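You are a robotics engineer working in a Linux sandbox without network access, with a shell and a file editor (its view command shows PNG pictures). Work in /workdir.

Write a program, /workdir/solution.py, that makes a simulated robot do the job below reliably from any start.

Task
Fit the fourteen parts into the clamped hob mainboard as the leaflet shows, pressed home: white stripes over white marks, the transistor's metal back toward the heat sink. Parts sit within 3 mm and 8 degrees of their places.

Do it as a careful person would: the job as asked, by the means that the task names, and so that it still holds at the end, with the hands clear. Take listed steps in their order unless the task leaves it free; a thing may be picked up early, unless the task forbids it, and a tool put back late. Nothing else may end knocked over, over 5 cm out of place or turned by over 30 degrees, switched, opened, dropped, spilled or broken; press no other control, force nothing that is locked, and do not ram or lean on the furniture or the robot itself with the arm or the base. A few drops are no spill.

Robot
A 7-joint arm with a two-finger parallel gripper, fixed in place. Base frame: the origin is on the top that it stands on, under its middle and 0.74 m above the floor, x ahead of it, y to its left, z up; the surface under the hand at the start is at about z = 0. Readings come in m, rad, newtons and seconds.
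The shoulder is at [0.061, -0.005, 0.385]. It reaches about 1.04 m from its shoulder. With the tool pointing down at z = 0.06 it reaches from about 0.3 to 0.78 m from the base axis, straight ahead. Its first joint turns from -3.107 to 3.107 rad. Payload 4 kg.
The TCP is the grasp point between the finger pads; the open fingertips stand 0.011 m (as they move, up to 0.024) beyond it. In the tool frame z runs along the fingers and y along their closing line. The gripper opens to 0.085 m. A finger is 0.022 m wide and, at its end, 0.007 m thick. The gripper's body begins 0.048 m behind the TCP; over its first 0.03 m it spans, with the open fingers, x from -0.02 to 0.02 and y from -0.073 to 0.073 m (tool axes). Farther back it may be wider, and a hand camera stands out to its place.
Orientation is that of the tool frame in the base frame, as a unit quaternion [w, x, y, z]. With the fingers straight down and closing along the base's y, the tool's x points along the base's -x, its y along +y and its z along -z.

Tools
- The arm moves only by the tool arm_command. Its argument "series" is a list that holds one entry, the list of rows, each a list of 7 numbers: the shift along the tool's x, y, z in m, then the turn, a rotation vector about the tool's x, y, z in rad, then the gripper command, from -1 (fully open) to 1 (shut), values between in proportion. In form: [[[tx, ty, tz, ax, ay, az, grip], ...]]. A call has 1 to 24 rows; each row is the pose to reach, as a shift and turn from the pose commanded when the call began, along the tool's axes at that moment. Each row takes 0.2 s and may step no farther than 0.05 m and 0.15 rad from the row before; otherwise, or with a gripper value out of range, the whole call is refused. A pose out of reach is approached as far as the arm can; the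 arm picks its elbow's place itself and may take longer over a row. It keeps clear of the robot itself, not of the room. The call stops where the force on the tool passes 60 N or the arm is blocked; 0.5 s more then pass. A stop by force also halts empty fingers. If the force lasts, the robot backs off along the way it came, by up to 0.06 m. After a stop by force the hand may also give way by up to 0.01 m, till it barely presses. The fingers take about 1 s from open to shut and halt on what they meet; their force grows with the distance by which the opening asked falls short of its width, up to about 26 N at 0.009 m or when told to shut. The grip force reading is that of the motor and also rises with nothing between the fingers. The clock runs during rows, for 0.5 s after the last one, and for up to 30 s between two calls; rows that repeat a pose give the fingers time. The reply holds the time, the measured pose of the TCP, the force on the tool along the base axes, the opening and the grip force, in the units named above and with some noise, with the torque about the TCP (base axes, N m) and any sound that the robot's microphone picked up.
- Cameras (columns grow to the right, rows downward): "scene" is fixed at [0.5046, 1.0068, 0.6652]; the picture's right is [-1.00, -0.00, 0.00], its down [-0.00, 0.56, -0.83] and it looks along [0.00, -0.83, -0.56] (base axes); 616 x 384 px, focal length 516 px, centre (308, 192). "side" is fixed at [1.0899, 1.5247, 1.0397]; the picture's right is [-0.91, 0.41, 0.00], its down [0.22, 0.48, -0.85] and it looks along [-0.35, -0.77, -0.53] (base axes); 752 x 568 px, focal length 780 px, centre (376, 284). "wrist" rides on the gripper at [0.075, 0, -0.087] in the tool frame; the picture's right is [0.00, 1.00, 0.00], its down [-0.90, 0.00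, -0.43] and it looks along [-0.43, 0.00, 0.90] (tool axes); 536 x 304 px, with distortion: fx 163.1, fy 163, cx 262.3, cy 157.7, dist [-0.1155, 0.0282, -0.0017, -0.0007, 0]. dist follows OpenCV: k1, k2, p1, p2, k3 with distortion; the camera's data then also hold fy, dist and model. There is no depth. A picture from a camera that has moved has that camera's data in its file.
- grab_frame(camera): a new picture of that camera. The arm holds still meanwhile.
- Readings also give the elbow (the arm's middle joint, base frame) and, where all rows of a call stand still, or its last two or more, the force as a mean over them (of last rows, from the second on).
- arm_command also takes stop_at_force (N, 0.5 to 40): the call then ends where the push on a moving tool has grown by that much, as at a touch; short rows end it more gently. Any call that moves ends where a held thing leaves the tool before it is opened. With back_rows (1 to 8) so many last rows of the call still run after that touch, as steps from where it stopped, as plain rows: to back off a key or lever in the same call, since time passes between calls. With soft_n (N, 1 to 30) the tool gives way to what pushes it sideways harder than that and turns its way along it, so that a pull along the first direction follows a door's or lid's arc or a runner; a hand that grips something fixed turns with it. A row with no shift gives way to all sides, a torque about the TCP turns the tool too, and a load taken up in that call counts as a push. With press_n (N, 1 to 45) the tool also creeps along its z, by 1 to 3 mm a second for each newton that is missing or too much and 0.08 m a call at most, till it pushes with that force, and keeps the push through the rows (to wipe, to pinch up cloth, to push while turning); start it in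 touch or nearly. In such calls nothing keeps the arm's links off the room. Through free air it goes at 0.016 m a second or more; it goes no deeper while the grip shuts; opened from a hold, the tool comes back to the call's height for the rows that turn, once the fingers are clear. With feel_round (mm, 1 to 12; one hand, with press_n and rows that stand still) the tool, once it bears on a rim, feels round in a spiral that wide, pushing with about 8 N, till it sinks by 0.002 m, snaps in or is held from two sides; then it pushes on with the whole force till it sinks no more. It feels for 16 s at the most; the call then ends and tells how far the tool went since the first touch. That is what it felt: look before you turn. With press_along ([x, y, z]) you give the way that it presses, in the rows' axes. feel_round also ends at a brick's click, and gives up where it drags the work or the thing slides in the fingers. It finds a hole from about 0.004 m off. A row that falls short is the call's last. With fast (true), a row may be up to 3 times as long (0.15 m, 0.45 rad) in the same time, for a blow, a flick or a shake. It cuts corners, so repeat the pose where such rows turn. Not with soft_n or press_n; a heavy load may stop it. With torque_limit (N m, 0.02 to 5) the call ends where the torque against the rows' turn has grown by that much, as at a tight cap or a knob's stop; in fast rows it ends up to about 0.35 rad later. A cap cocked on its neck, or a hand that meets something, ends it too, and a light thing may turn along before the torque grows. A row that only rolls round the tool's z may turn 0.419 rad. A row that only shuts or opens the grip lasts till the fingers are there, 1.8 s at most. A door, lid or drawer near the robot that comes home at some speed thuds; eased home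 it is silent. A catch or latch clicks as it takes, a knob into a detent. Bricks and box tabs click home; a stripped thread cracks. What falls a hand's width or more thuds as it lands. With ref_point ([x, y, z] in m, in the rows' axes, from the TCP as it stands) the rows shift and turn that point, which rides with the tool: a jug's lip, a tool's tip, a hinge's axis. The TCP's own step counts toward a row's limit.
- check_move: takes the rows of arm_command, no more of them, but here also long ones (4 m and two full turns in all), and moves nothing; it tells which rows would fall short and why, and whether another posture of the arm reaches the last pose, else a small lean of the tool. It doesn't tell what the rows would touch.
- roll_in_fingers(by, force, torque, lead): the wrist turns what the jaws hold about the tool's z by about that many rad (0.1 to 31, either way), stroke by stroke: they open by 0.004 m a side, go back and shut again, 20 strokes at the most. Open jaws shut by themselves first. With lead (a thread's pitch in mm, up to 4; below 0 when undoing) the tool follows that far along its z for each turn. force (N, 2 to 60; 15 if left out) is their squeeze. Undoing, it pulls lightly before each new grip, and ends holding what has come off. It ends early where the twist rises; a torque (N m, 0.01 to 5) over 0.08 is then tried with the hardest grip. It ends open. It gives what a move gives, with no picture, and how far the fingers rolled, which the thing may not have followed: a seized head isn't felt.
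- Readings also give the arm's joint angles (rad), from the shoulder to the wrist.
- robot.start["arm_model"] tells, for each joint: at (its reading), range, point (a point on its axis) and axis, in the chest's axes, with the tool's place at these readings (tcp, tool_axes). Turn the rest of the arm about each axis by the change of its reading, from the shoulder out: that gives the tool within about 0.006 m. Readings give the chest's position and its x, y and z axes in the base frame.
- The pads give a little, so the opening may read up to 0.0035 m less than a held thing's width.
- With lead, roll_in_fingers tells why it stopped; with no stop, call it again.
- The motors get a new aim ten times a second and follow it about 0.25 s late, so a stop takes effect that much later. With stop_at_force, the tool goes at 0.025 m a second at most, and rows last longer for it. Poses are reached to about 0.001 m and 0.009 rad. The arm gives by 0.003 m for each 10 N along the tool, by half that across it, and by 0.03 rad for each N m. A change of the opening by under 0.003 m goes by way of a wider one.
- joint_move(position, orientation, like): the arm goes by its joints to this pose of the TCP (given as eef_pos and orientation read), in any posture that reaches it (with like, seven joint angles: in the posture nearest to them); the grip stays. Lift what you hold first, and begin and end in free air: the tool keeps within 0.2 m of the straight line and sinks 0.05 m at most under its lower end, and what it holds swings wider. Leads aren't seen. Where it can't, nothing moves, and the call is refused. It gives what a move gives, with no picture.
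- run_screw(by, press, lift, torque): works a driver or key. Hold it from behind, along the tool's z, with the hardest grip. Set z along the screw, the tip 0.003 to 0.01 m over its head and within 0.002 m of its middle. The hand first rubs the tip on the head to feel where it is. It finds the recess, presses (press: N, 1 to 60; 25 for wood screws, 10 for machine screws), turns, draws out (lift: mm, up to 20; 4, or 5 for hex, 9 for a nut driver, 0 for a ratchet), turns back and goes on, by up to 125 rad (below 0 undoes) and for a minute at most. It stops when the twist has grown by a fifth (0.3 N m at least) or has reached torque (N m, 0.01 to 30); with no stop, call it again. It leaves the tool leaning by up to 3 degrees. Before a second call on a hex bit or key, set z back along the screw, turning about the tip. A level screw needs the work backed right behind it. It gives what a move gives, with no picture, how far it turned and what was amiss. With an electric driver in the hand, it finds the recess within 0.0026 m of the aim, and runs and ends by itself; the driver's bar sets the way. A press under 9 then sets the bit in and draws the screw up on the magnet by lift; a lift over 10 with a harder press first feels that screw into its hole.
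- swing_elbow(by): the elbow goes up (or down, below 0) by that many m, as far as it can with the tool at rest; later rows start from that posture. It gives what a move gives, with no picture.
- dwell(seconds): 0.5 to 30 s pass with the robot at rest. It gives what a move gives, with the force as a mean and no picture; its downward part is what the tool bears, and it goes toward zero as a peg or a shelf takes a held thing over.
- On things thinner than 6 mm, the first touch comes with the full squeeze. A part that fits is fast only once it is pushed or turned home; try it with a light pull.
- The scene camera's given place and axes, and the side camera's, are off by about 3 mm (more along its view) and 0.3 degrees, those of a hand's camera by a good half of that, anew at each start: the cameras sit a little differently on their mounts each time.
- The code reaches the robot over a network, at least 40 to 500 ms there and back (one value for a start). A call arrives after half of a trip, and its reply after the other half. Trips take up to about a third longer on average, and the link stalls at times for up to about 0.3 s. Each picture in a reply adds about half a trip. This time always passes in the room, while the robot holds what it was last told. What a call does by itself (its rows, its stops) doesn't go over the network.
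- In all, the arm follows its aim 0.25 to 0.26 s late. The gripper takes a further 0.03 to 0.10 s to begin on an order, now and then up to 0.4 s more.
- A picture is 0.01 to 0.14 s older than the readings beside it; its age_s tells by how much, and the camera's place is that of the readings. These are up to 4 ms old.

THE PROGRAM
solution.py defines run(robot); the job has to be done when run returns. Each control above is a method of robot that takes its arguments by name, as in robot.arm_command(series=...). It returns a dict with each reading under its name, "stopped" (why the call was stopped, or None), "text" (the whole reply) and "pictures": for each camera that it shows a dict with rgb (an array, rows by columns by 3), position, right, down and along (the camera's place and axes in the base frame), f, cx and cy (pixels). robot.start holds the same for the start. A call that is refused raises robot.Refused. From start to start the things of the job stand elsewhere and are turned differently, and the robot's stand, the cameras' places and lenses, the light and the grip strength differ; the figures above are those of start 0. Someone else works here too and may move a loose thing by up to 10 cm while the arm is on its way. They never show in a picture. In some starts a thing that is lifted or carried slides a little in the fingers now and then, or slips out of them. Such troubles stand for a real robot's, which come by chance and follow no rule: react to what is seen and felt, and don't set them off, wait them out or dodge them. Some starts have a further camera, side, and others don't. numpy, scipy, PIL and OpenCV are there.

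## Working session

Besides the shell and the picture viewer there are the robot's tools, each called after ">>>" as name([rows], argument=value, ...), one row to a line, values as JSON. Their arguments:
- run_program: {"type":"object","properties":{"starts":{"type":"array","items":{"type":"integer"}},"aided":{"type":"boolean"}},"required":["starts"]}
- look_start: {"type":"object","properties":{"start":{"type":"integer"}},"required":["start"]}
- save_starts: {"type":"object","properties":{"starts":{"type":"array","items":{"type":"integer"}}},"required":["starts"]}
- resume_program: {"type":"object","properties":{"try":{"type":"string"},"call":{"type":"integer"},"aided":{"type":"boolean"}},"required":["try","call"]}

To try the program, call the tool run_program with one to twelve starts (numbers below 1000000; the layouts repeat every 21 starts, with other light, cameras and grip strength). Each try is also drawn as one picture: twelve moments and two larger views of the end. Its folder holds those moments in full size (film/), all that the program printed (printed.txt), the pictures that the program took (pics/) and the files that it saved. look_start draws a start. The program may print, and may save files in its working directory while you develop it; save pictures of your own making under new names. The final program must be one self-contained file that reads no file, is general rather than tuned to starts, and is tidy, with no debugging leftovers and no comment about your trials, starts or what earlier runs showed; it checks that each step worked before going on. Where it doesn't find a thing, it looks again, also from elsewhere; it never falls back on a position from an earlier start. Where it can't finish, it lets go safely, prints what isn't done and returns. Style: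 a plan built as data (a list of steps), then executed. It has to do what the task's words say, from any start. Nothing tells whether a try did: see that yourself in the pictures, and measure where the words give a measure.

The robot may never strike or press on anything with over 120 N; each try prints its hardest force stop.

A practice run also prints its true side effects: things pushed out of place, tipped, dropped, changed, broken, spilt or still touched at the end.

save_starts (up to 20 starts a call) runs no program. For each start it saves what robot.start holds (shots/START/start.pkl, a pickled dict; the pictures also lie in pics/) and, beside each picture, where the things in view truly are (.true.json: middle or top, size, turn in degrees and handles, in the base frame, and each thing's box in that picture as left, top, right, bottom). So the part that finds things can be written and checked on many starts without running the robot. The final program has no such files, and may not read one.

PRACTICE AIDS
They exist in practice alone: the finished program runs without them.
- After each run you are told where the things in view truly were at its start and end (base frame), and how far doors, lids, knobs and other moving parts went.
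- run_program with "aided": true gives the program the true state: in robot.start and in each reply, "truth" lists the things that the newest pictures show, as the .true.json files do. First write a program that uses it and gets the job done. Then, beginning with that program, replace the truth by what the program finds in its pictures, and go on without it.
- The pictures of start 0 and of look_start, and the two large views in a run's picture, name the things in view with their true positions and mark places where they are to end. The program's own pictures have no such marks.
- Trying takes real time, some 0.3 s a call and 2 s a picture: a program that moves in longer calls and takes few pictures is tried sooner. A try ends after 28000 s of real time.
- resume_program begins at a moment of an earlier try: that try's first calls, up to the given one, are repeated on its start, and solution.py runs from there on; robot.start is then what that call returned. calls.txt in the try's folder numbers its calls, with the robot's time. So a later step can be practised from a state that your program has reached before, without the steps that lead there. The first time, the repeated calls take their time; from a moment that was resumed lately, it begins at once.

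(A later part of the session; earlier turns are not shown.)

```bash
cd /workdir && cat src/h_plan.py
```

```text
# ---------------------------------------------------------------- planning a part's next move

PLAY = 4 * MM
TIGHT_PLAY = 2 * MM
GRAZE = 0.9 * MM * Z  # the fingers may come this much nearer to what is under them
OVER_CLIPS = 10.2 * MM
SHIFTING_TILTS = (0, 15, -15, 30, -30, 42, -42, -50, -58)
GREATEST_LEAN = 59 * DEG
STAGING_TIERS = (  # the hand's sideways rolls, the fingers' play, their clearance and the least spread of their contact
    ((0,), PLAY, 1.5 * MM, 1.5 * MM), ((0,), TIGHT_PLAY, 0.7 * MM, 0.8 * MM),
    ((8, -8, 15, -15, 22, -22), 2 * PLAY, 1.5 * MM, 1.2 * MM), ((0,), MM, -0.7 * MM, 0.6 * MM))
BARE_TABLE = Obstacles([])
FOAM_EDGE = Obstacles([(frame(at=0.1 * Y), (0.1, 0.1, FOAM_TOP))])


@dataclass
class Move:
    """A grip, the room that the fingers get on each side before they shut, and the part's pose then and at the end."""
    score: float
    grip: Grip
    play: float
    source: np.ndarray
    goal: np.ndarray


@dataclass
class Rest:
    """A way for a part to rest: its pose at a site, what stands round it there, and the moves that lead on, or even fit it."""
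    pose: np.ndarray
    around: Obstacles
    exits: list
    fits: bool
    worth: float


class Planner:
    def __init__(self, scene, kinematics, part):
        self.scene, self.kinematics, self.part, self.rests = scene, kinematics, part, {}
        self.obstacles = scene.obstacles([part], 2.5 * MM * bool(part.fumbles))

    def ease(self, pose, axes):
        """How well the arm reaches the part at this pose with these tool axes, and the place above it."""
        tool = pose @ frame(axes, self.part.middle - 0.015 * axes[:, 2])
        return min(self.kinematics.ease(tool), self.kinematics.ease(shifted(tool, 0.06 * Z)))

    def reaches(self, tool):
        return all(self.kinematics.postures(shifted(tool, height * Z)) for height in (0, 0.05))

    def doubt(self, axes):
        """A grip like one that has failed is tried last."""
        return 2.5 * sum(np.trace(axes.T @ other) > 2.85 for other in self.part.failed)

    def fittings(self, pose, around, reachable=True):
        """Moves from this pose straight to the seat, the best first."""
        part, options, moves = self.part, [], []
        for axes, _ in tool_axes(part, pose, (0,) if part.shape == 'rod' else (0, 15, -15, 30, -30, 45, -50, -56, -61, -65)):
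            upright = 1 if part.shape == 'rod' else -axes[2, 2]
            for seat in self.scene.seats(part) if upright > np.cos(46 * DEG) and abs(axes[2, 1]) < 0.5 or part.shape == 'rod' else ():
                if part.shape == 'rod':
                    seat = shifted(seat, Z * OVER_CLIPS) @ turned(frame(), X * np.arctan2(pose[2, 1], pose[2, 2]), part.middle)
                ease = min(self.ease(seat, axes), self.ease(pose, axes) if reachable else 1)
                if ease > 0.05:
                    options.append((3 * ease + 7 * upright - self.doubt(axes), axes, seat))
        for score, axes, seat in sorted(options, key=lambda option: -option[0]):
            if len(moves) < 6:
                places = [(shifted(pose, GRAZE), around, PLAY, 1.5 * MM), (seat, self.obstacles, TIGHT_PLAY, 0.6 * MM)]
                grip = best_grip(part, axes, places, 1.1 * MM)
                if grip and self.reaches(seat @ grip.hand) and (not reachable or self.reaches(pose @ grip.hand)):
                    moves.append(Move(score + grip.hold - 2 * (grip.width > 0.06), grip, PLAY, pose, seat))
        return sorted(moves, key=lambda move: -move.score)

    def slants(self):
        """The part's directions that may point up when it is leant on a foam block's edge."""
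        part = self.part
        angle = (58 if part.thin else 42) * DEG
        return [np.array([0, side * np.cos(angle), np.sin(angle)]) for side in (1, -1)
                if part.shape in ('box', 'ring') and not part.stands and part.size[2] * np.sin(angle) > FOAM_TOP + 2 * MM]

    def ways_to_rest(self, axis, on_side):
        """The part's directions that may point up when fingers closing along this axis set it down."""
        part, up = self.part, self.part.pose[2, :3]
        if part.shape == 'rod':
            return [unit(up * (0, 1, 1))]
        if part.shape == 'can':
            sides = tube_skin(1, [0], 8) if abs(axis[2]) > 0.5 else [np.cross(Z, axis), np.cross(axis, Z)]
        else:
            sides = [Y, -Y] + [X, -X] * int(part.shape == 'box' and (abs(up[0]) > 0.6 or part.size[1] > 0.01)) + self.slants()
        ends = [-Z] * int(part.shape == 'can' or not self.topples(up) and (up[2] < -0.6 or abs(up[0]) > 0.6))
        ends += [Z] * int(part.stands and up[2] > 0.6)
        tipped = [unit(up * (1, 0, 1) + 0.6 * side * Y) for side in (1, -1) if self.topples(up)]
        return [way for way in [*sides, *self.overturned(up), *ends * (not on_side)] if abs(way @ axis) < 0.1] + tipped

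    def overturned(self, up):
        """The up direction with which a thin part that lies like this falls from its pins onto its other side."""
        return [unit(Z - 0.3 * np.sign(up[1]) * Y)] * int(self.part.thin and abs(up[1]) > 0.6)

    def overturnings(self, pose, around):
        """Moves that turn a thin part over from this pose."""
        grips = [best_grip(self.part, axes, [(shifted(pose, GRAZE), around, PLAY, 1.5 * MM)], 1.1 * MM)
                 for axes, _ in tool_axes(self.part, pose, SHIFTING_TILTS) for up in self.overturned(pose[2, :3])
                 if -axes[:, 2] @ up > np.cos(GREATEST_LEAN)]
        return sorted((Move(grip.hold, grip, PLAY, pose, None) for grip in grips if grip), key=lambda move: -move.score)

    def topples(self, up):
        """Tells whether the part, with this direction up, stands on a narrow side and falls flat once it is tipped."""
        part, height = self.part, np.abs(up * (1, 0, 1)) @ self.part.size
        return part.shape in ('box', 'ring') and abs(up[1]) < 0.6 and up[2] < 0.25 and part.size[1] < 0.5 * height

    def laid(self, up, propped):
        """The part's pose with this direction up, on the bare table or propped on an edge that runs along x."""
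        part, R = self.part, swing(up, Z)
        pose = resting(part, (turn(np.pi * (propped and R[1, 2] < 0) * Z) @ R)[None], np.zeros(3), 0)[0]
        points = apply(pose, part.fine[0])
        return shifted(pose, -Y * points[points[:, 2] < FOAM_TOP, 1].max()) if propped else pose

    def rest(self, up):
        """What comes of setting the part down with this direction up; a propped part settles at half a right angle."""
        part, key, propped = self.part, tuple(up.round(1)), 0.3 < up[2] < 0.9
        if key not in self.rests:
            pose, around = self.laid(up, propped), FOAM_EDGE if propped else BARE_TABLE
            falls = abs(up[1]) > 0.25 and (self.topples(up) or up[2] > 0.9)
            settled = self.laid(unit(np.sign(up)), True) if propped else pose
            slants = [slant for slant in self.slants() if (abs(up[1]) > 0.9 or falls) and slant[1] * up[1] > 0]
            if exits := [] if falls else self.fittings(settled, around, False):
                worth = 0.5 * exits[0].score - 1.8 * propped - abs(up[0]) * (part.shape == 'box')
            elif part.shape == 'can':
                worth = -1.5 if up[2] < -0.9 or up @ part.pose[2, :3] < 0.9 else -4
            elif slants and self.rest(slants[0]).fits:
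                worth = -1.5
            else:
                worth = -2.5 if self.overturnings(settled, around) else -4
            fits, exits = bool(exits), exits or self.overturnings(settled, around) * (worth == -2.5)
            self.rests[key] = Rest(pose, around, exits, fits, worth - 2 * sum(up @ other > 0.95 for other in part.rested))
        return self.rests[key]

    def edges(self):
        """Free sites along the foam blocks' edges, with y pointing into the block."""
        scene, sites = self.scene, []
        for foam, quarter, along in itertools.product(scene.foams, range(4), (0, 0.025, -0.025, 0.045, -0.045)):
            out = FOAM_SIZE[1 - quarter % 2] / 2
            site = foam.pose @ frame(turn(quarter * 90 * DEG * Z)) @ frame(at=(along, -out, -FOAM_TOP))
            room = scene.obstacles([self.part, foam]).distances(apply(site, [(0, -0.012, 0.01), (0, 0.012, 0.025)])).min()
            if room > self.part.radius + 0.012 and scene.on_table(site[:3, 3], 0.07):
                sites.append(site)
        return sites

    def spots(self):
        """Free places on the table, the best first."""
        points = Sheet(self.scene.floor(), (0.96, 0.66), 0.03).points.reshape(-1, 3)
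        room = self.obstacles.distances(points + 0.01 * Z).min(0) - self.part.radius
        reach = np.linalg.norm(points[:, :2] - self.kinematics.shoulder[:2], axis=1)
        cost = (np.linalg.norm(points - self.scene.seats(self.part)[0][:3, 3], axis=1)
                + 0.3 * np.linalg.norm(points - self.part.pose[:3, 3], axis=1)
                - 6 * np.minimum(room, 0.05) + 2 * np.maximum(np.abs(reach - 0.5) - 0.1, 0))
        order = np.argsort(cost)
        return points[order][(self.scene.on_table(points, 0.1) & (room > 0.015))[order]][:40]

    def setting_down(self, grip, rest):
        """The best free place for this way of resting, from which one of its exits can be taken."""
        def room(pose, grip):
            tool = pose @ grip.hand
            tool = shifted(tool, (3 + 7 * abs(tool[2, 1])) * MM * Z)
            return self.obstacles.shortfall(tool, [min(grip.width + 0.02, STROKE)], 3 * MM, 6 * MM) <= 0

        found, turns = [], [turn(yaw * DEG * Z) for yaw in range(0, 360, 30)]
        groups = [self.edges()] if rest.around is FOAM_EDGE else [[frame(R, spot) for R in turns] for spot in self.spots()]
        for number, sites in enumerate(groups):
            for pose in (site @ rest.pose for site in sites):
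                ease = self.ease(pose, grip.hand[:3, :3])
                if ease > 0.15 and room(pose, grip):
                    distance, turning = gap(pose, self.part.pose)
                    onward = [move.score + 5 * after for move in rest.exits[:4]
                              if (after := self.ease(pose, move.grip.hand[:3, :3])) > 0.15 and room(pose, move.grip)]
                    if onward or not rest.exits:
                        found.append((3 * ease + max(onward, default=0) - 0.15 * turning - distance - 0.03 * number, pose))
            if found and number >= 9:
                break
        return max(found, key=lambda item: item[0])[1] if found else None

    def shifts(self, on_side, rolls):
        """Ways to take the part up and lay it down, the best first; a hand rolled sideways tips the part as it shuts."""
        part, options = self.part, []
        for (axes, tilt), roll in itertools.product(tool_axes(part, part.pose, SHIFTING_TILTS), rolls):
            source = turned(part.pose, roll * DEG * np.cross(Z, part.pose[:3, :3] @ axes[:, 1]), apply(part.pose, part.middle))
            ease = self.ease(source, axes)
            for up in self.ways_to_rest(axes[:, 1], on_side) if ease > 0 else ():
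                lean = np.arccos(np.clip(-axes[:, 2] @ up, -1, 1))
                if lean < GREATEST_LEAN:
                    rest = self.rest(up)
                    cost = (tilt * DEG) ** 2 + lean ** 2 + 0.2 * abs(roll) + 2.5 * abs(axes[2, 1]) + self.doubt(axes)
                    options.append((rest.worth + 3 * ease - cost, axes, source, rest))
        return sorted(options, key=lambda option: -option[0])

    def staging(self, on_side=False):
        """The best move that sets the part down elsewhere, so that it can be fitted from there."""
        for worth, (rolls, play, clear, least) in itertools.product((-2, -3, -np.inf), STAGING_TIERS):
            grips, counts = [], collections.Counter()
            for score, axes, source, rest in self.shifts(on_side, rolls):
                if len(grips) < 12 and counts[id(rest)] < 5 and rest.worth > worth:
                    places = [(shifted(source, GRAZE * clear / (1.5 * MM)), self.obstacles, play, clear),
                              (rest.pose, rest.around, PLAY, MM)]
                    grip = best_grip(self.part, axes, places, least)
                    if grip and self.reaches(source @ grip.hand):
                        grips.append((score + 0.7 * grip.hold - 2 * (grip.width > 0.06), grip, source, rest))
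                        counts[id(rest)] += 1
            for score, grip, source, rest in sorted(grips, key=lambda item: -item[0]):
                goal = self.setting_down(grip, rest)
                if goal is not None:
                    return Move(score, grip, play, source, goal)
        return None

    def pushing(self):
        """A tool pose beside the part, and a shift by which the shut fingertips push it from there toward more room."""
        part, obstacles, options = self.part, self.obstacles, []
        middle, skin, tips = apply(part.pose, part.middle), apply(part.pose, part.skin), finger_points(0)
        low, high, tips = skin[:, 2].min(), skin[:, 2].max(), tips[tips[:, 2] > fingertip(0) - 0.02]
        ring = np.vstack([tube_skin(part.radius + room, [low + 5 * MM]) for room in (0, 0.006, 0.012)]) + middle * (1, 1, 0)
        for way, reach in itertools.product(tube_skin(1, [0], 16) @ self.scene.board.pose[:3, :3].T, (0.012, 0.025, 0.04, 0.06)):
            path = np.linspace(0 * way, reach * way, 7)
            squeeze = [-obstacles.distances(skin + shift + MM * Z).min() for shift in path]
            gain = (obstacles.distances(ring + path[-1]).min(0) > 0).mean() - reach - 60 * max(max(squeeze) - max(squeeze[0], 0), 0)
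            for quarter, lean, aside in lattice(range(4), (0, 16, -16, 32, -32), (0, 6, -6)):
                axes = np.stack([way, np.cross(way, Z), -Z], 1)
                R = turn(quarter * 90 * DEG * Z) @ axes @ turn(lean * DEG * Y)
                behind = ((skin - middle) @ way).min() - (tips @ R.T @ way).max() - 3 * MM
                at = middle + axes @ (behind, aside * MM - fingertip(0) * R[:, 2] @ axes[:, 1], 0)
                cost = 0.005 * abs(lean) + 0.01 * abs(aside) + self.doubt(part.pose[:3, :3].T @ R)
                options.append((gain - cost, frame(R, (*at[:2], -(tips @ R[2]).min())), path))
        for _, tool, path in sorted(options, key=lambda option: -option[0]):
            for start in (shifted(tool, height * Z) for height in np.arange(low + 1.5 * MM, high - 2.5 * MM, 3 * MM)):
                if all(obstacles.shortfall(shifted(start, shift), [0], 0.7 * MM, 4 * MM) <= 0 for shift in path[[0, 6, 3, 1, 5]]):
                    if self.reaches(start) and self.reaches(shifted(start, path[-1])):
                        return start, path[-1] + 5 * MM * unit(path[-1])
                    break
        return None

    def pressing(self, seat, start):
        """The tool's pose with the shut fingertips on top of the part at this seat, and the point that bears on it."""
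        part, options = self.part, []
        for yaw, lean in lattice((90, -90, 0, 180), (0, 8, -8, 16, -16, 26, -26)):
            axes = turn(yaw * DEG * Z) @ DOWNWARD @ turn(lean * DEG * Y)
            tip = np.array([-np.sign(axes[2, 0].round(3)) * PAD / 2 * (part.shape in ('box', 'can')), 0, fingertip(0)])
            tool = seat @ frame(axes, part.size[2] * Z - axes @ tip)
            lack = self.obstacles.shortfall(tool, [0], 1.2 * MM, 5 * MM)
            ease = min(self.kinematics.ease(tool), self.kinematics.ease(shifted(tool, 0.04 * Z)), 0.2)
            cost = 0.004 * abs(lean) + 0.05 * (yaw in (0, 180)) + 300 * max(lack, 0) + 0.005 * gap(tool, start)[1]
            options.append((ease - cost, tool, tip))
        return max(options, key=lambda option: option[0])[1:]
```

```bash
cd /workdir && cat src/c_arm.py; cat runs/029_start126/printed.txt; echo ----; cat runs/029_start133/printed.txt
```

```text
# ---------------------------------------------------------------- the arm

STROKE = 0.085
LOOK_OPENING = 0.02
STIFFNESS = 2300
DOWNWARD = np.diag([1.0, -1.0, -1.0])


def fingertip(width):
    """How far the fingertips stand beyond the TCP at this opening."""
    link = 0.05715
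    return 0.011 + link * (np.sqrt(1 - (width / 2 / link - 0.1045) ** 2) - 0.769)


def grip_for(opening):
    return float(np.clip(1 - 2 * opening / STROKE, -1, 1))


class Kinematics:
    def __init__(self, start):
        model, chest = start['arm_model'], np.array(start['chest position'])
        self.zero, self.limits = np.array(model['at']), np.array(model['range'])
        self.points = np.array(model['point']) + chest
        self.axes = np.array([unit(axis) for axis in model['axis']])
        self.tool = frame(Rotation.from_matrix(np.array(model['tool_axes']).T).as_matrix(), model['tcp'] + chest)
        self.skew = np.array([np.cross(np.eye(3), axis) for axis in self.axes])
        tool, points, _ = self.forward(np.zeros(7))
        self.shoulder = np.array([*points[0, :2], points[1, 2]])
        self.upper, self.lower, self.hand = np.diff([*points[[1, 3, 5], 2], tool[2, 3]])

    def forward(self, joints):
        delta = (np.asarray(joints) - self.zero)[:, None, None]
        turns = np.eye(3) + np.sin(delta) * self.skew + (1 - np.cos(delta)) * self.skew @ self.skew
        R, t, points, axes = np.eye(3), np.zeros(3), np.empty((7, 3)), np.empty((7, 3))
        for i in range(7):
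            points[i], axes[i] = R @ self.points[i] + t, R @ self.axes[i]
            R = R @ turns[i]
            t = points[i] - R @ self.points[i]
        return frame(R, t) @ self.tool, points, axes

    def margins(self, joints):
        return np.minimum(joints - self.limits[:, 0], self.limits[:, 1] - joints)

    def postures(self, T):
        """Postures with the elbow up that put the tool at T, as (ease, joints), the easiest first."""
        reach = T[:3, 3] - self.hand * T[:3, 2] - self.shoulder
        length = np.linalg.norm(reach)
        if not 0.262 < length < self.upper + self.lower - 0.012 or np.hypot(*reach[:2]) < 0.15:
            return []
        ahead = reach / length
        up = unit(Z - ahead * ahead[2])
        cosine = (self.upper ** 2 + length ** 2 - self.lower ** 2) / (2 * self.upper * length)
        found = []
        for swivel in (0, 0.35, -0.35, 0.7, -0.7):
            arm = cosine * ahead + np.sqrt(1 - cosine ** 2) * turn(swivel * ahead) @ up
            forearm = (reach - self.upper * arm) / self.lower
            j1, j2 = np.arctan2(arm[1], arm[0]), np.arccos(arm[2])
            R = turn(j1 * Z) @ turn(j2 * Y)
            x, y, z = R.T @ forearm
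            j3, j4 = -np.arctan2(y, x), np.arccos(np.clip(z, -1, 1))
            W = (R @ turn(-j3 * Z) @ turn(j4 * Y)).T @ T[:3, :3] @ np.diag([-1, -1, 1])
            for side in (1, -1):
                j5, j6 = -np.arctan2(side * W[1, 2], side * W[0, 2]), side * np.arccos(np.clip(W[2, 2], -1, 1))
                j7 = -np.arctan2(side * W[2, 1], -side * W[2, 0])
                joints = np.array([j1, j2, j3, j4, j5, j6, j7])
                room = self.margins(joints).min()
                if room > 0.08 and abs(j5) < 2.1:
                    found.append((min(room, 0.5) - 0.3 * abs(swivel) - 0.03 * abs(j5), joints))
        return sorted(found, key=lambda item: -item[0])

    def track(self, joints, poses):
        """The posture in which the least joint motion through these poses ends, or None if it meets a new limit."""
        free = self.margins(joints) > 0.07
        for T in poses:
            for _ in range(6):
                tool, points, axes = self.forward(joints)
                miss = np.r_[T[:3, 3] - tool[:3, 3], 0.3 * cv2.Rodrigues(T[:3, :3] @ tool[:3, :3].T)[0].ravel()]
                if np.linalg.norm(miss) < 2 * MM:
                    break
                jacobian = np.vstack([np.cross(axes, tool[:3, 3] - points).T, 0.3 * axes.T])
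                step = jacobian.T @ np.linalg.solve(jacobian @ jacobian.T + 1e-4 * np.eye(6), miss)
                joints = joints + step * min(1, 0.25 / np.abs(step).max())
            if self.margins(joints)[free].min() < 0.04 or np.linalg.norm(miss) > 5 * MM or points[3, 2] < 0.36:
                return None
        return joints

    def ease(self, T):
        found = self.postures(T)
        return found[0][0] if found else -np.inf

    def bearing(self, T):
        """A pose as azimuth, radius, height, lean and roll about the arm's column."""
        x, y = T[:2, 3] - self.shoulder[:2]
        azimuth = np.arctan2(y, x)
        R = turn(-azimuth * Z) @ T[:3, :3]
        lean = swing(-Z, R[:, 2])
        level = lean.T @ R
        return np.array([azimuth, np.hypot(x, y), T[2, 3], *turn_vector(lean)[:2], np.arctan2(level[1, 0], level[0, 0])])

    def pose(self, bearing):
        azimuth, radius, height, lean_x, lean_y, roll = bearing
        R = turn(azimuth * Z) @ turn([lean_x, lean_y, 0]) @ turn(roll * Z) @ DOWNWARD
        return frame(R, [*(self.shoulder[:2] + radius * np.array([np.cos(azimuth), np.sin(azimuth)])), height])


class Arm:
    def __init__(self, robot):
        self.robot, self.kinematics, self.grip, self.snapped = robot, Kinematics(robot.start), -1.0, False
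        self.read(robot.start)
        self.aim = self.pose

    def read(self, reply):
        w, x, y, z = reply['orientation']
        self.pose = frame(Rotation.from_quat([x, y, z, w]).as_matrix(), reply['eef_pos'])
        self.joints, self.force = np.array(reply['joint angles']), np.array(reply.get('mean force', reply['force']))
        self.width, self.stopped, self.reply = reply['width'], reply['stopped'], reply
        heard = str(reply.get('heard'))
        self.snapped = (self.snapped or 'snap' in heard) and heard.rfind('pop') <= heard.rfind('snap')

    def rows(self, poses, grips):
        steps = [inverse(self.aim) @ T for T in poses]
        return [[*map(float, S[:3, 3]), *map(float, turn_vector(S[:3, :3])), float(g)] for S, g in zip(steps, grips)]

    def follow(self, poses, grips=None, **options):
        """Run the tool through these poses; tells whether it got to the last one."""
        grips = [self.grip] * len(poses) if grips is None else grips
        for i in range(0, len(poses), 22):
            batch, width = poses[i:i + 22], self.width
            self.read(self.robot.arm_command(series=[self.rows(batch, grips[i:i + 22])], **options))
            self.aim, self.grip = batch[-1], grips[i + len(batch) - 1]
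            short = 'out of reach' in self.reply['text']
            if self.stopped or short or 'press_n' in options:
                self.aim = self.pose
            if 'left the tool' in str(self.stopped) and (self.grip < 1 or abs(self.width - width) < 2 * MM):
                k = i + int(np.argmin([np.dot(gap(T, self.pose), (1, 0.2)) for T in batch]))
                onto = line(self.aim, poses[k])
                return self.follow(onto + poses[k + 1:], [grips[k]] * len(onto) + grips[k + 1:], **options)
            if self.stopped or short:
                return False
        return True

    def move(self, T, step=0.045, rest=1, **options):
        return self.follow(line(self.aim, T, step) + [T] * rest, **options)

    def open_to(self, width, wait=0):
        self.follow([self.aim] * (1 + wait), [grip_for(width)] * (1 + wait))

    def rest(self):
        """Wait until the tool has caught up with its aim; tells whether it is about there."""
        for _ in range(3):
            before = self.pose
            if gap(before, self.aim)[0] > 1.8 * MM:
                self.follow([self.aim])
            if gap(before, self.pose)[0] < 0.5 * MM:
                break
        away = gap(self.pose, self.aim)[0]
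        self.aim = self.pose if away > 2.5 * MM else self.aim
        return away < 0.015

    def rise(self, height):
        """Go straight up, also past a stop."""
        goal = shifted(self.aim, Z * height)
        if height > 0 and not self.move(goal, step=0.008 if height < 0.07 else 0.03, rest=0):
            self.move(shifted(self.aim, Z * max(goal[2, 3] - self.aim[2, 3], 0)), step=0.008, rest=0)

    def ease_off(self, push=0.0):
        """Give way to the forces on the tool, but for this push downward."""
        force = np.array(self.reply['force'])
        for _ in range(3):
            excess = force - push * Z
            if np.abs(excess).max() < 1.2:
                break
            self.move(shifted(self.aim, 0.85 * excess * (np.abs(excess) > 0.8) / STIFFNESS), rest=2)
            force = self.force

    def press(self, force, rows=7, shift=0 * Z, **options):
        """Push straight down, moving sideways by this shift; tells whether something has snapped home."""
        self.follow([shifted(self.aim, shift)] * rows, press_n=force, press_along=(-self.aim[2, :3]).tolist(), **options)
        return self.snapped

    def miss(self, T, point):
        return apply(T, point) - apply(self.pose, point)

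    def steer(self, T, point, **options):
        """Move so that this point of the tool comes to where it is at T; a slight turn is left as it is."""
        twist = turn_vector(T[:3, :3] @ self.pose[:3, :3].T)
        aim = turned(self.aim, twist * (np.linalg.norm(twist) > 0.016), apply(self.aim, point))
        return self.move(shifted(aim, self.miss(T, point)), **options)

    def jump(self, T, joints):
        x, y, z, w = map(float, Rotation.from_matrix(T[:3, :3]).as_quat())
        try:
            self.read(self.robot.joint_move(position=T[:3, 3].tolist(), orientation=[w, x, y, z], like=joints.tolist()))
        except self.robot.Refused:
            return False
        self.aim = self.pose
        return not self.stopped
buzzer: the fingers met something; trying again
buzzer: it did not snap home; trying again
buzzer: it did not snap home; trying again
buzzer: the pins do not find their holes; trying again
buzzer: the pins do not find their holes; trying again
All fourteen parts are fitted.
----
buzzer: it did not snap home; trying again
buzzer: it is not where it seemed to be; trying again
buzzer: it is not where it seemed to be; trying again
buzzer: it is not to be seen; trying again
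buzzer: it is not where it seemed to be; trying again
buzzer: it is not to be seen; trying again
buzzer: it is not to be seen; trying again
buzzer: it is not where it seemed to be; trying again
buzzer: the fingers met something; trying again
buzzer: the fingers met something; trying again
buzzer: the arm finds no way there; trying again
buzzer: it is not where it seemed to be; trying again
buzzer: it is not where it seemed to be; trying again
buzzer: the fingers met something; trying again
buzzer: the fingers met something; trying again
buzzer: the fingers find no hold on it; trying again
buzzer: it is not where it seemed to be; trying again
buzzer: the fingers find no hold on it; trying again
Not done: the buzzer is not fitted
buzzer: the fingers find no hold on it; trying again
buzzer: the fingers find no hold on it; trying again
buzzer: the fingers find no hold on it; trying again
buzzer: the fingers find no hold on it; trying again
buzzer: it is not where it seemed to be; trying again
buzzer: the fingers find no hold on it; trying again
buzzer: the fingers find no hold on it; trying again
buzzer: the fingers find no hold on it; trying again
buzzer: the fingers met something; trying again
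buzzer: the fingers met something; trying again
buzzer: the arm finds no way there; trying again
buzzer: it is not where it seemed to be; trying again
buzzer: it is not where it seemed to be; trying again
buzzer: the fingers find no hold on it; trying again
buzzer: the fingers find no hold on it; trying again
buzzer: the fingers find no hold on it; trying again
buzzer: it is not where it seemed to be; trying again
buzzer: the fingers find no hold on it; trying again
buzzer: the fingers find no hold on it; trying again
buzzer: the fingers find no hold on it; trying again
Not done: the buzzer is not fitted
Not fitted: buzzer
```

```bash
cd /workdir && cat dev/mkres2.py; cat /tmp/body3.py; cat dev/state.py; cat /tmp/r.py; cat /tmp/pl.py; cat build.sh; cat dev/w.sh; ls dev
```

```text
# dev build that restores rebuilt states (ITEMS) and runs body(job)
exec(open('/workdir/dev/state.py').read())
import base64,subprocess
ITEMS=[('029_start126','buzzer',(568,571,575),(455,-122,8)),('029_start133','buzzer',(588,592,596),(-135,-396,8))]
states=[]
for run,name,ns,place in ITEMS:
    R=Plain(run); S,part=R.scene(name); part.pose=S.judge(part,np.array(place)*MM,[R.picture(n) for n in ns],5).pose
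    n=dict(R.state); n['poses']={p.name:(p.pose,p.fitted) for p in S.parts}; n['pos']=np.array(place)*MM; states.append(n)
open('/tmp/res_head.py','w').write('''
import base64
STATES=pickle.loads(base64.b64decode(%r))
def run(robot):
    n=min(STATES,key=lambda n:np.linalg.norm(np.subtract(n['pos'],robot.start['eef_pos'])))
    robot.start['pictures']=robot.grab_frame(camera='wrist')['pictures']
    if 'arm_model' not in robot.start: robot.start['arm_model']=%r
    job=Job(robot); S=job.scene; job.gains,job.mount,job.surveys=n['gains'],n['mount'],1; job.arm.grip=grip_for(job.arm.width)
    S.board.pose=n['board']; S.table=Thing([Solid('table',n['table'][0]/MM,-30,0)],n['table'][1])
    S.foams=[Thing(foam_solids(),p) for p in n['foams']]; S.clutter=n['clutter']
    S.tall[1:]=[Thing([block('any',3000,100,0,900,y=n['wall'][1]/MM)],n['tall'][1]),Thing(leaflet_solids(),n['tall'][2])]
    for p in S.parts: p.pose,p.fitted=n['poses'][p.name]
    S.loose()[0].handled=True
    body(job)
'''%(base64.b64encode(pickle.dumps(states)),pickle.load(open('/workdir/shots/0/start.pkl','rb'))['arm_model']))
ATTEMPTS=3
def body(job):
    job.fit(job.scene.loose()[0])
# rebuilds the job's state of an unaided run from its pictures
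exec(open('/workdir/dev/lib.py').read())
class Plain:
    def __init__(s,run):
        s.run=run; s.numbers=sorted(int(f.split('/')[-1].split('_')[0]) for f in glob.glob(f'/workdir/runs/{run}/pics/*_wrist.png'))[1:]
        st=pickle.load(open('/workdir/shots/0/start.pkl','rb')); w,x,y,z=st['orientation']
        s.camera=inverse(frame(Rotation.from_quat([x,y,z,w]).as_matrix(),st['eef_pos']))@Picture(st['pictures']['wrist'],np.ones(3)).pose
        s.gains,s.mount=white_balance(s.data(s.numbers[0])['rgb']),np.zeros(6)
        f=f'/tmp/state_{run}.pkl'
        if not os.path.exists(f):
            S=Scene(); P=[s.picture(n) for n in s.numbers[:36]]; k=next(i for i,p in enumerate(P) if p.pose[2,3]<0.33 and i>3)
            p=P[0]; S.board.pose=boards_in(p,p.pose[:3,3],0.9)[0][1]; S.board.pose=boards_in(P[k],S.board.pose[:3,3],0.4)[0][1]
            S.board.pose,s.mount,share=calibrate(P[k:k+8],S.board.pose,np.vstack([p.pins+p.seat for p in S.parts]))
            P=[p.mounted(s.mount) for p in P[:k+18]]; S.tall.append(None); S.map_out(P[1:]); S.spot(P[k:],S.parts); S.find_clutter(P[1:])
            print(run,k,share,S.board.pose[:3,3],s.mount*1000)
            pickle.dump(dict(gains=s.gains,mount=s.mount,board=S.board.pose,table=(S.table.solids[0].outline,S.table.pose),foams=[f.pose for f in S.foams],tall=[t.pose for t in S.tall],wall=S.tall[1].centre,clutter=list(S.clutter),poses={p.name:(p.pose,False) for p in S.parts}),open(f,'wb'))
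        s.state=pickle.load(open(f,'rb')); s.mount=s.state['mount']
    def data(s,n):
        f=f'/workdir/runs/{s.run}/pics/{n:03d}_wrist.png'; d=json.load(open(f[:-3]+'json')); d['rgb']=cv2.imread(f)[...,::-1]; return d
    def picture(s,n):
        p=Picture(s.data(n),s.gains); p.hand=[Thing(hand_solids(LOOK_OPENING),p.given@inverse(s.camera))]; p.call=n; return p.mounted(s.mount)
    def scene(s,upto):
        S=scene_of(s.state)
        for p in S.parts:
            if p.name==upto: return S,p
            p.pose,p.fitted=shifted(S.seats(p)[0],2*MM*Z*(p.shape=='rod')),True
import pickle,sys
import numpy as np
np.set_printoptions(precision=4,suppress=True,linewidth=200)
LOG,NOTES=pickle.load(open(f'/workdir/runs/{sys.argv[1]}/log.pkl','rb'))
for i in range(int(sys.argv[2]),int(sys.argv[3])+1):
    n,k,r=LOG[i]
    t=[x for x in r.get('truth',[]) if sys.argv[4] in x['name']]
    o={a:b for a,b in k.items() if a not in('series','press_along')}
    print(i,n,len(k['series'][0]) if 'series' in k else '',np.array(k['series'][0][-1])*[1000,1000,1000,1,1,1,1] if 'series' in k else '',o,np.array(r.get('eef_pos',[0]))*1000,r.get('force'),r.get('mean force'),r.get('width'),r.get('heard'),str(r.get('stopped'))[:50],[(x['centre'],x['tilt'],x['yaw']) for x in t])
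import sys,glob,json
run=sys.argv[1]
fs=sorted(glob.glob(f'/workdir/runs/{run}/pics/*_wrist.json'),key=lambda f:int(f.split('/')[-1].split('_')[0]))
out=[]
for f in fs:
    n=int(f.split('/')[-1].split('_')[0])
    if int(sys.argv[2])<=n<=int(sys.argv[3]): out.append('%d:%s'%(n,','.join('%d'%round(x*1000) for x in json.load(open(f))['position'])))
print(' '.join(out))
#!/bin/bash
cd /workdir; cat src/a_geom.py dev/dbg.py $(ls src/[b-z]_*.py) "$@" dev/tail.py > solution.py; python3 -m py_compile solution.py
#!/bin/bash
# w.sh RUN PART : the log lines of a part's attempts
awk -v p="$2" '/=====/{on=index($0,"===== "p)>0} on{print}' /workdir/runs/$1/debug.txt | grep -v "travel\|=====\| map \| spot \|descend\|slide\|it sank\|NOWAY\|DETOUR\|${3:-zzzz}" | sed -E "s/stopped in row [0-9]+: the force on the tool changed.*/touch/; s/; the commanded pose is now the measured one//; s/([0-9]\.[0-9]{3})[0-9]+/\1/g; s/ None$//; s/, /,/g; s/  +/ /g; s/-?0\.0([],])/0\1/g; s/\.0([],])/\1/g; s/\{'name.*'centre': //; s/'size.*'yaw'/yaw/; s/'//g; s/ $2//; s/TROUBLE/!!/" | cut -c1-190
b0.py
ba0.py
base.py
board.py
boards.pkl
c1.py
calls.py
dbg.py
e1.py
e2.py
e3.py
ed.py
ex.py
fake.py
fk.py
fk2.py
head.py
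home.py
insp.py
kin.py
lay.py
lib.py
m2.py
m3.py
m4.py
mkres.py
mkres2.py
mont.py
o1.py
o2.py
pics.py
presses.py
raw.py
s0.py
s1.py
s2.py
s3.py
scenes.py
servo.py
slips.py
srch.py
state.py
surv.py
sv.py
t.py
t1.py
t2.py
t2r.py
t3.py
t4.py
t5.py
t6.py
tags.py
tail.py
tmp
v.sh
w.sh
x1.py
x2.py
x3.py
x4.py
x5.py
```

```bash
cd /workdir && sed -n 545,600p runs/029_start133/calls.txt | cut -c1-200
```

```text
545 1333.5 s arm_command
546 1335.0 s arm_command
547 1336.0 s arm_command
548 1337.5 s arm_command
549 1338.8 s arm_command
550 1344.1 s arm_command
551 1346.6 s arm_command
552 1347.7 s arm_command
553 1350.0 s arm_command
554 1351.5 s arm_command
555 1352.8 s arm_command
556 1354.1 s arm_command
557 1356.2 s arm_command
558 1357.5 s arm_command
559 1359.0 s arm_command
560 1360.5 s arm_command
561 1362.0 s arm_command
562 1363.5 s arm_command
563 1364.9 s arm_command
564 1366.5 s arm_command
565 1368.0 s arm_command
566 1369.5 s arm_command
567 1370.8 s arm_command
568 1372.1 s arm_command
569 1373.4 s arm_command
570 1374.5 s arm_command
571 1376.0 s arm_command
572 1380.3 s arm_command
573 1381.3 s arm_command
574 1382.6 s arm_command
575 1385.7 s arm_command
576 1387.0 s arm_command
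577 1392.8 s arm_command
578 1394.7 s arm_command
579 1395.6 s arm_command
580 1395.7 s grab_frame
581 1401.4 s arm_command
582 1402.2 s arm_command
583 1402.4 s grab_frame
584 1411.0 s arm_command
585 1413.0 s arm_command
586 1413.9 s arm_command
587 1414.1 s grab_frame
588 1419.7 s arm_command
589 1424.8 s arm_command
590 1429.9 s arm_command
591 1431.1 s arm_command
592 1432.0 s arm_command
593 1432.2 s grab_frame
594 1441.0 s arm_command
595 1446.2 s arm_command
596 1451.2 s arm_command
597 1456.3 s arm_command
598 1457.4 s arm_command
599 1457.6 s grab_frame
600 1460.0 s arm_command
```

```bash
cd /workdir && grep -n "slide\|pressed\|touch" runs/030_start126/debug.txt | cut -c1-150; python3 /tmp/r.py 030_start126 38 64 buzzer | sed -E "s/  +/ /g; s/None//g" | cut -c1-260; python3 /tmp/pl.py 029_start133 500 590;  python3 /tmp/pl.py 029_start126 440 570
```

```text
23:#41 touch [0.2 0.4 7.1] True
24:#43 pressed [0.8 0.1 5.8] [-0.3 -0.   7.5] -0.09 False
25:#47   slide [0.7 0.1 5.7] [-1.4  0.   2.8] -0.07
26:#48   slide [0.8 0.2 5.8] [-3.1  0.5  2.4] -0.05
27:#49   slide [0.7 0.2 5.8] [-2.  -0.7  1.9] -0.04
28:#50   slide [0.8 0.2 5.7] [-1.3 -0.1  2.7] -0.05
29:#51   slide [0.8 0.1 5.7] [ 1.4 -0.6  2.5] -0.09
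30:#52   slide [0.8 0.1 5.8] [3.5 0.3 2.4] -0.13
32:#62 top touch [ 0.3 -0.1  4.8] True 0
38 arm_command 2 [ 0.3296 -0.555 0.1817 0. 0. 0. 1. ] {'stop_at_force': 3} [455. 23.2 82.8] [0.6, 0.1, 0.0]  0.0155   [([0.444, 0.033, 0.06], 0, -130.0)]
39 arm_command 8 [-12.5508 -0.6199 23.7039 0. 0. 0. 1. ] {'stop_at_force': 3} [454. 23.3 54.4] [0.5, 0.2, 0.0]  0.0155   [([0.443, 0.033, 0.032], 0, -130.0)]
40 arm_command 15 [-4.8278 0. 8.7574 0. 0. 0. 1. ] {'stop_at_force': 2.5} [454. 23.4 54.1] [0.2, 0.3, -0.2]  0.0155  stopped in row 3: the force on the tool changed by [([0.443, 0.033, 0.031], 1, -131.0)]
41 arm_command 3 [-0.4781 -0.0052 0.8758 0. 0. 0. 1. ] {} [454.1 23.4 54.1] [-0.6, 0.4, 3.1] [-0.65, -0.46, 2.12] 0.0155   [([0.443, 0.033, 0.031], 1, -131.0)]
42 arm_command 7 [0. 0. 0. 0. 0. 0. 1.] {'press_n': 9} [454.7 23.6 52.7] [0.4, -0.7, 8.3] [-0.22, -0.27, 7.48] 0.0155   [([0.443, 0.033, 0.03], 1, -131.0)]
43 arm_command 3 [ 1.0319 0.0146 -1.8787 0. 0. 0. 1. ] {} [454.6 23.5 52.7] [1.0, 2.8, 2.7] [1.16, 1.63, 3.42] 0.0155   [([0.443, 0.033, 0.03], 1, -131.0)]
44 arm_command 3 [ 0.2179 0.7388 -0.2625 0. 0. 0. 1. ] {} [454.5 23.6 52.7] [0.9, 1.0, 2.5] [1.32, 0.43, 2.65] 0.0155   [([0.443, 0.033, 0.03], 1, -131.0)]
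45 arm_command 3 [-0.3264 0.3165 -0.1768 0. 0. 0. 1. ] {} [454.7 23.6 52.7] [-0.1, 1.2, 3.0] [0.1, 0.36, 3.31] 0.0155   [([0.443, 0.033, 0.03], 1, -131.0)]
46 arm_command 4 [-0.003 1.1 0.0069 0. 0. 0. 1. ] {'press_n': 2.5} [454.7 23.7 52.7] [-1.5, -1.9, 4.1] [-0.93, -1.03, 2.83] 0.0155   [([0.443, 0.033, 0.03], 1, -131.0)]
47 arm_command 4 [-0.002 1.1 0.0029 0. 0. 0. 1. ] {'press_n': 2.5} [454.8 23.8 52.7] [-1.5, -1.5, 2.8] [-2.41, -2.04, 2.43] 0.0155   [([0.443, 0.033, 0.03], 1, -131.0)]
48 arm_command 4 [ 0.0013 -1.1 -0.0002 0. 0. 0. 1. ] {'press_n': 2.5} [454.7 23.8 52.8] [0.0, -3.4, 0.4] [-0.73, -1.96, 1.9] 0.0155   [([0.443, 0.033, 0.03], 1, -131.0)]
49 arm_command 4 [ 0.0022 -1.1 -0.0007 0. 0. 0. 1. ] {'press_n': 2.5} [454.7 23.7 52.7] [-0.2, -2.1, 2.0] [-0.75, -1.11, 2.68] 0.0155   [([0.443, 0.033, 0.03], 1, -131.0)]
50 arm_command 4 [ 0.0025 -1.1 -0.0049 0. 0. 0. 1. ] {'press_n': 2.5} [454.6 23.6 52.7] [1.8, 0.6, 3.3] [1.33, 0.69, 2.49] 0.0155   [([0.443, 0.033, 0.03], 1, -131.0)]
51 arm_command 4 [ 0.0046 -1.0999 -0.0102 0. 0. 0. 1. ] {'press_n': 2.5} [454.6 23.5 52.7] [1.2, 2.8, 2.8] [2.07, 2.82, 2.39] 0.0155   [([0.443, 0.033, 0.03], 1, -131.0)]
52 arm_command 3 [ 0.6969 1.0842 -0.5735 0. 0. 0. 1. ] {} [454.5 23.6 52.8] [1.7, 1.4, 1.4] [2.02, 1.63, 0.41] 0.0155   [([0.443, 0.033, 0.03], 1, -131.0)]
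53 arm_command 3 [-0.1595 0.9429 -0.0756 0. 0. 0. 1. ] {} [454.6 23.5 52.7] [1.1, 1.7, 0.2] [1.06, 2.35, 0.07] 0.0155   [([0.443, 0.033, 0.03], 1, -131.0)]
54 arm_command 3 [0.2286 0.9147 0.1371 0. 0. 0. 1. ] {} [454.6 23.6 52.8] [0.1, 0.0, 0.3] [0.57, 0.83, 0.06] 0.0155   [([0.443, 0.033, 0.03], 1, -131.0)]
55 arm_command 1 [0. 0. 0. 0. 0. 0. 0.5176] {} [454.6 23.6 52.7] [0.5, 1.2, 0.0] [-0.24, 0.16, 0.07] 0.0204   [([0.443, 0.033, 0.03], 1, -135.0)]
56 arm_command 4 [ 14.8483 0.3438 -27.0622 0. 0. 0. 0.5176] {} [454.8 23.9 83.5] [0.0, -0.1, 0.1]  0.0204   [([0.443, 0.033, 0.03], 1, -135.0)]
57 arm_command 13 [ 8.2379 -3.4638 14.1504 -0.0088 -0.502 0.0796 1. ] {} [441.6 29.8 75.1] [-0.2, 0.2, -0.6] [-0.09, -0.04, 0.05] 0.0001   [([0.443, 0.033, 0.03], 1, -135.0)]
58 arm_command 1 [0. 0. 0. 0. 0. 0. 1.] {} [441.6 29.9 75.1] [-0.5, 1.0, -0.2] [-0.13, -0.18, -0.19] 0.0001   [([0.443, 0.033, 0.03], 1, -135.0)]
59 arm_command 2 [ 0.7226 3.3731 -0.879 0. 0. 0. 1. ] {'stop_at_force': 3} [443.9 33.6 76.1] [0.7, -0.7, -0.3]  0.0001   [([0.443, 0.033, 0.03], 1, -135.0)]
60 arm_command 3 [-0.2478 -0.7758 7.0104 0. 0. 0. 1. ] {'stop_at_force': 3} [443.8 33.5 68.9] [0.3, -0.7, -0.5]  0.0001   [([0.443, 0.033, 0.03], 1, -135.0)]
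61 arm_command 11 [ 0.0301 0.1299 10.9622 0. 0. 0. 1. ] {'stop_at_force': 2.5} [443.8 32.7 62.7] [0.1, 0.5, -0.8]  0.0001  stopped in row 8: the force on the tool changed by [([0.443, 0.033, 0.029], 1, -135.0)]
62 arm_command 7 [-0.0002 -0.5721 0.0068 0. 0. 0. 1. ] {'press_n': 10} [443.6 32.4 57.8] [-1.0, -0.6, 11.1] [-0.45, 0.14, 7.21] 0.0001 snap  [([0.443, 0.033, 0.024], 0, -135.0)]
63 arm_command 3 [ -0.0833 -0.201 -18.1374 0. 0. 0. 1. ] {} [442.4 31.3 72.1] [0.3, 0.6, 0.6]  0.0001   [([0.443, 0.033, 0.024], 0, -135.0)]
516:-156,-318,128 522:-232,-258,81 526:-82,-379,82 528:-112,-259,128 556:-26,-315,136 558:-18,-230,146 561:-10,-355,78 564:-104,-308,77 569:51,-322,76 573:-146,-376,54 588:-135,-396,134
444:454,217,131 447:456,259,74 450:454,175,75 454:455,349,46 476:351,-279,125 479:337,-225,86 482:420,-345,81 486:406,-224,128 514:524,-110,131 518:526,-12,90 521:524,-151,81 526:447,-111,75 529:568,-110,82 533:474,-234,54 538:525,-109,139 542:454,-79,77 546:564,-126,81 548:494,-181,76 551:556,-38,76 554:626,-25,70 568:456,-123,134Traceback (most recent call last):
  File "/tmp/r.py", line 6, in <module>
    n,k,r=LOG[i]
          ~~~^^^
IndexError: list index out of range
```

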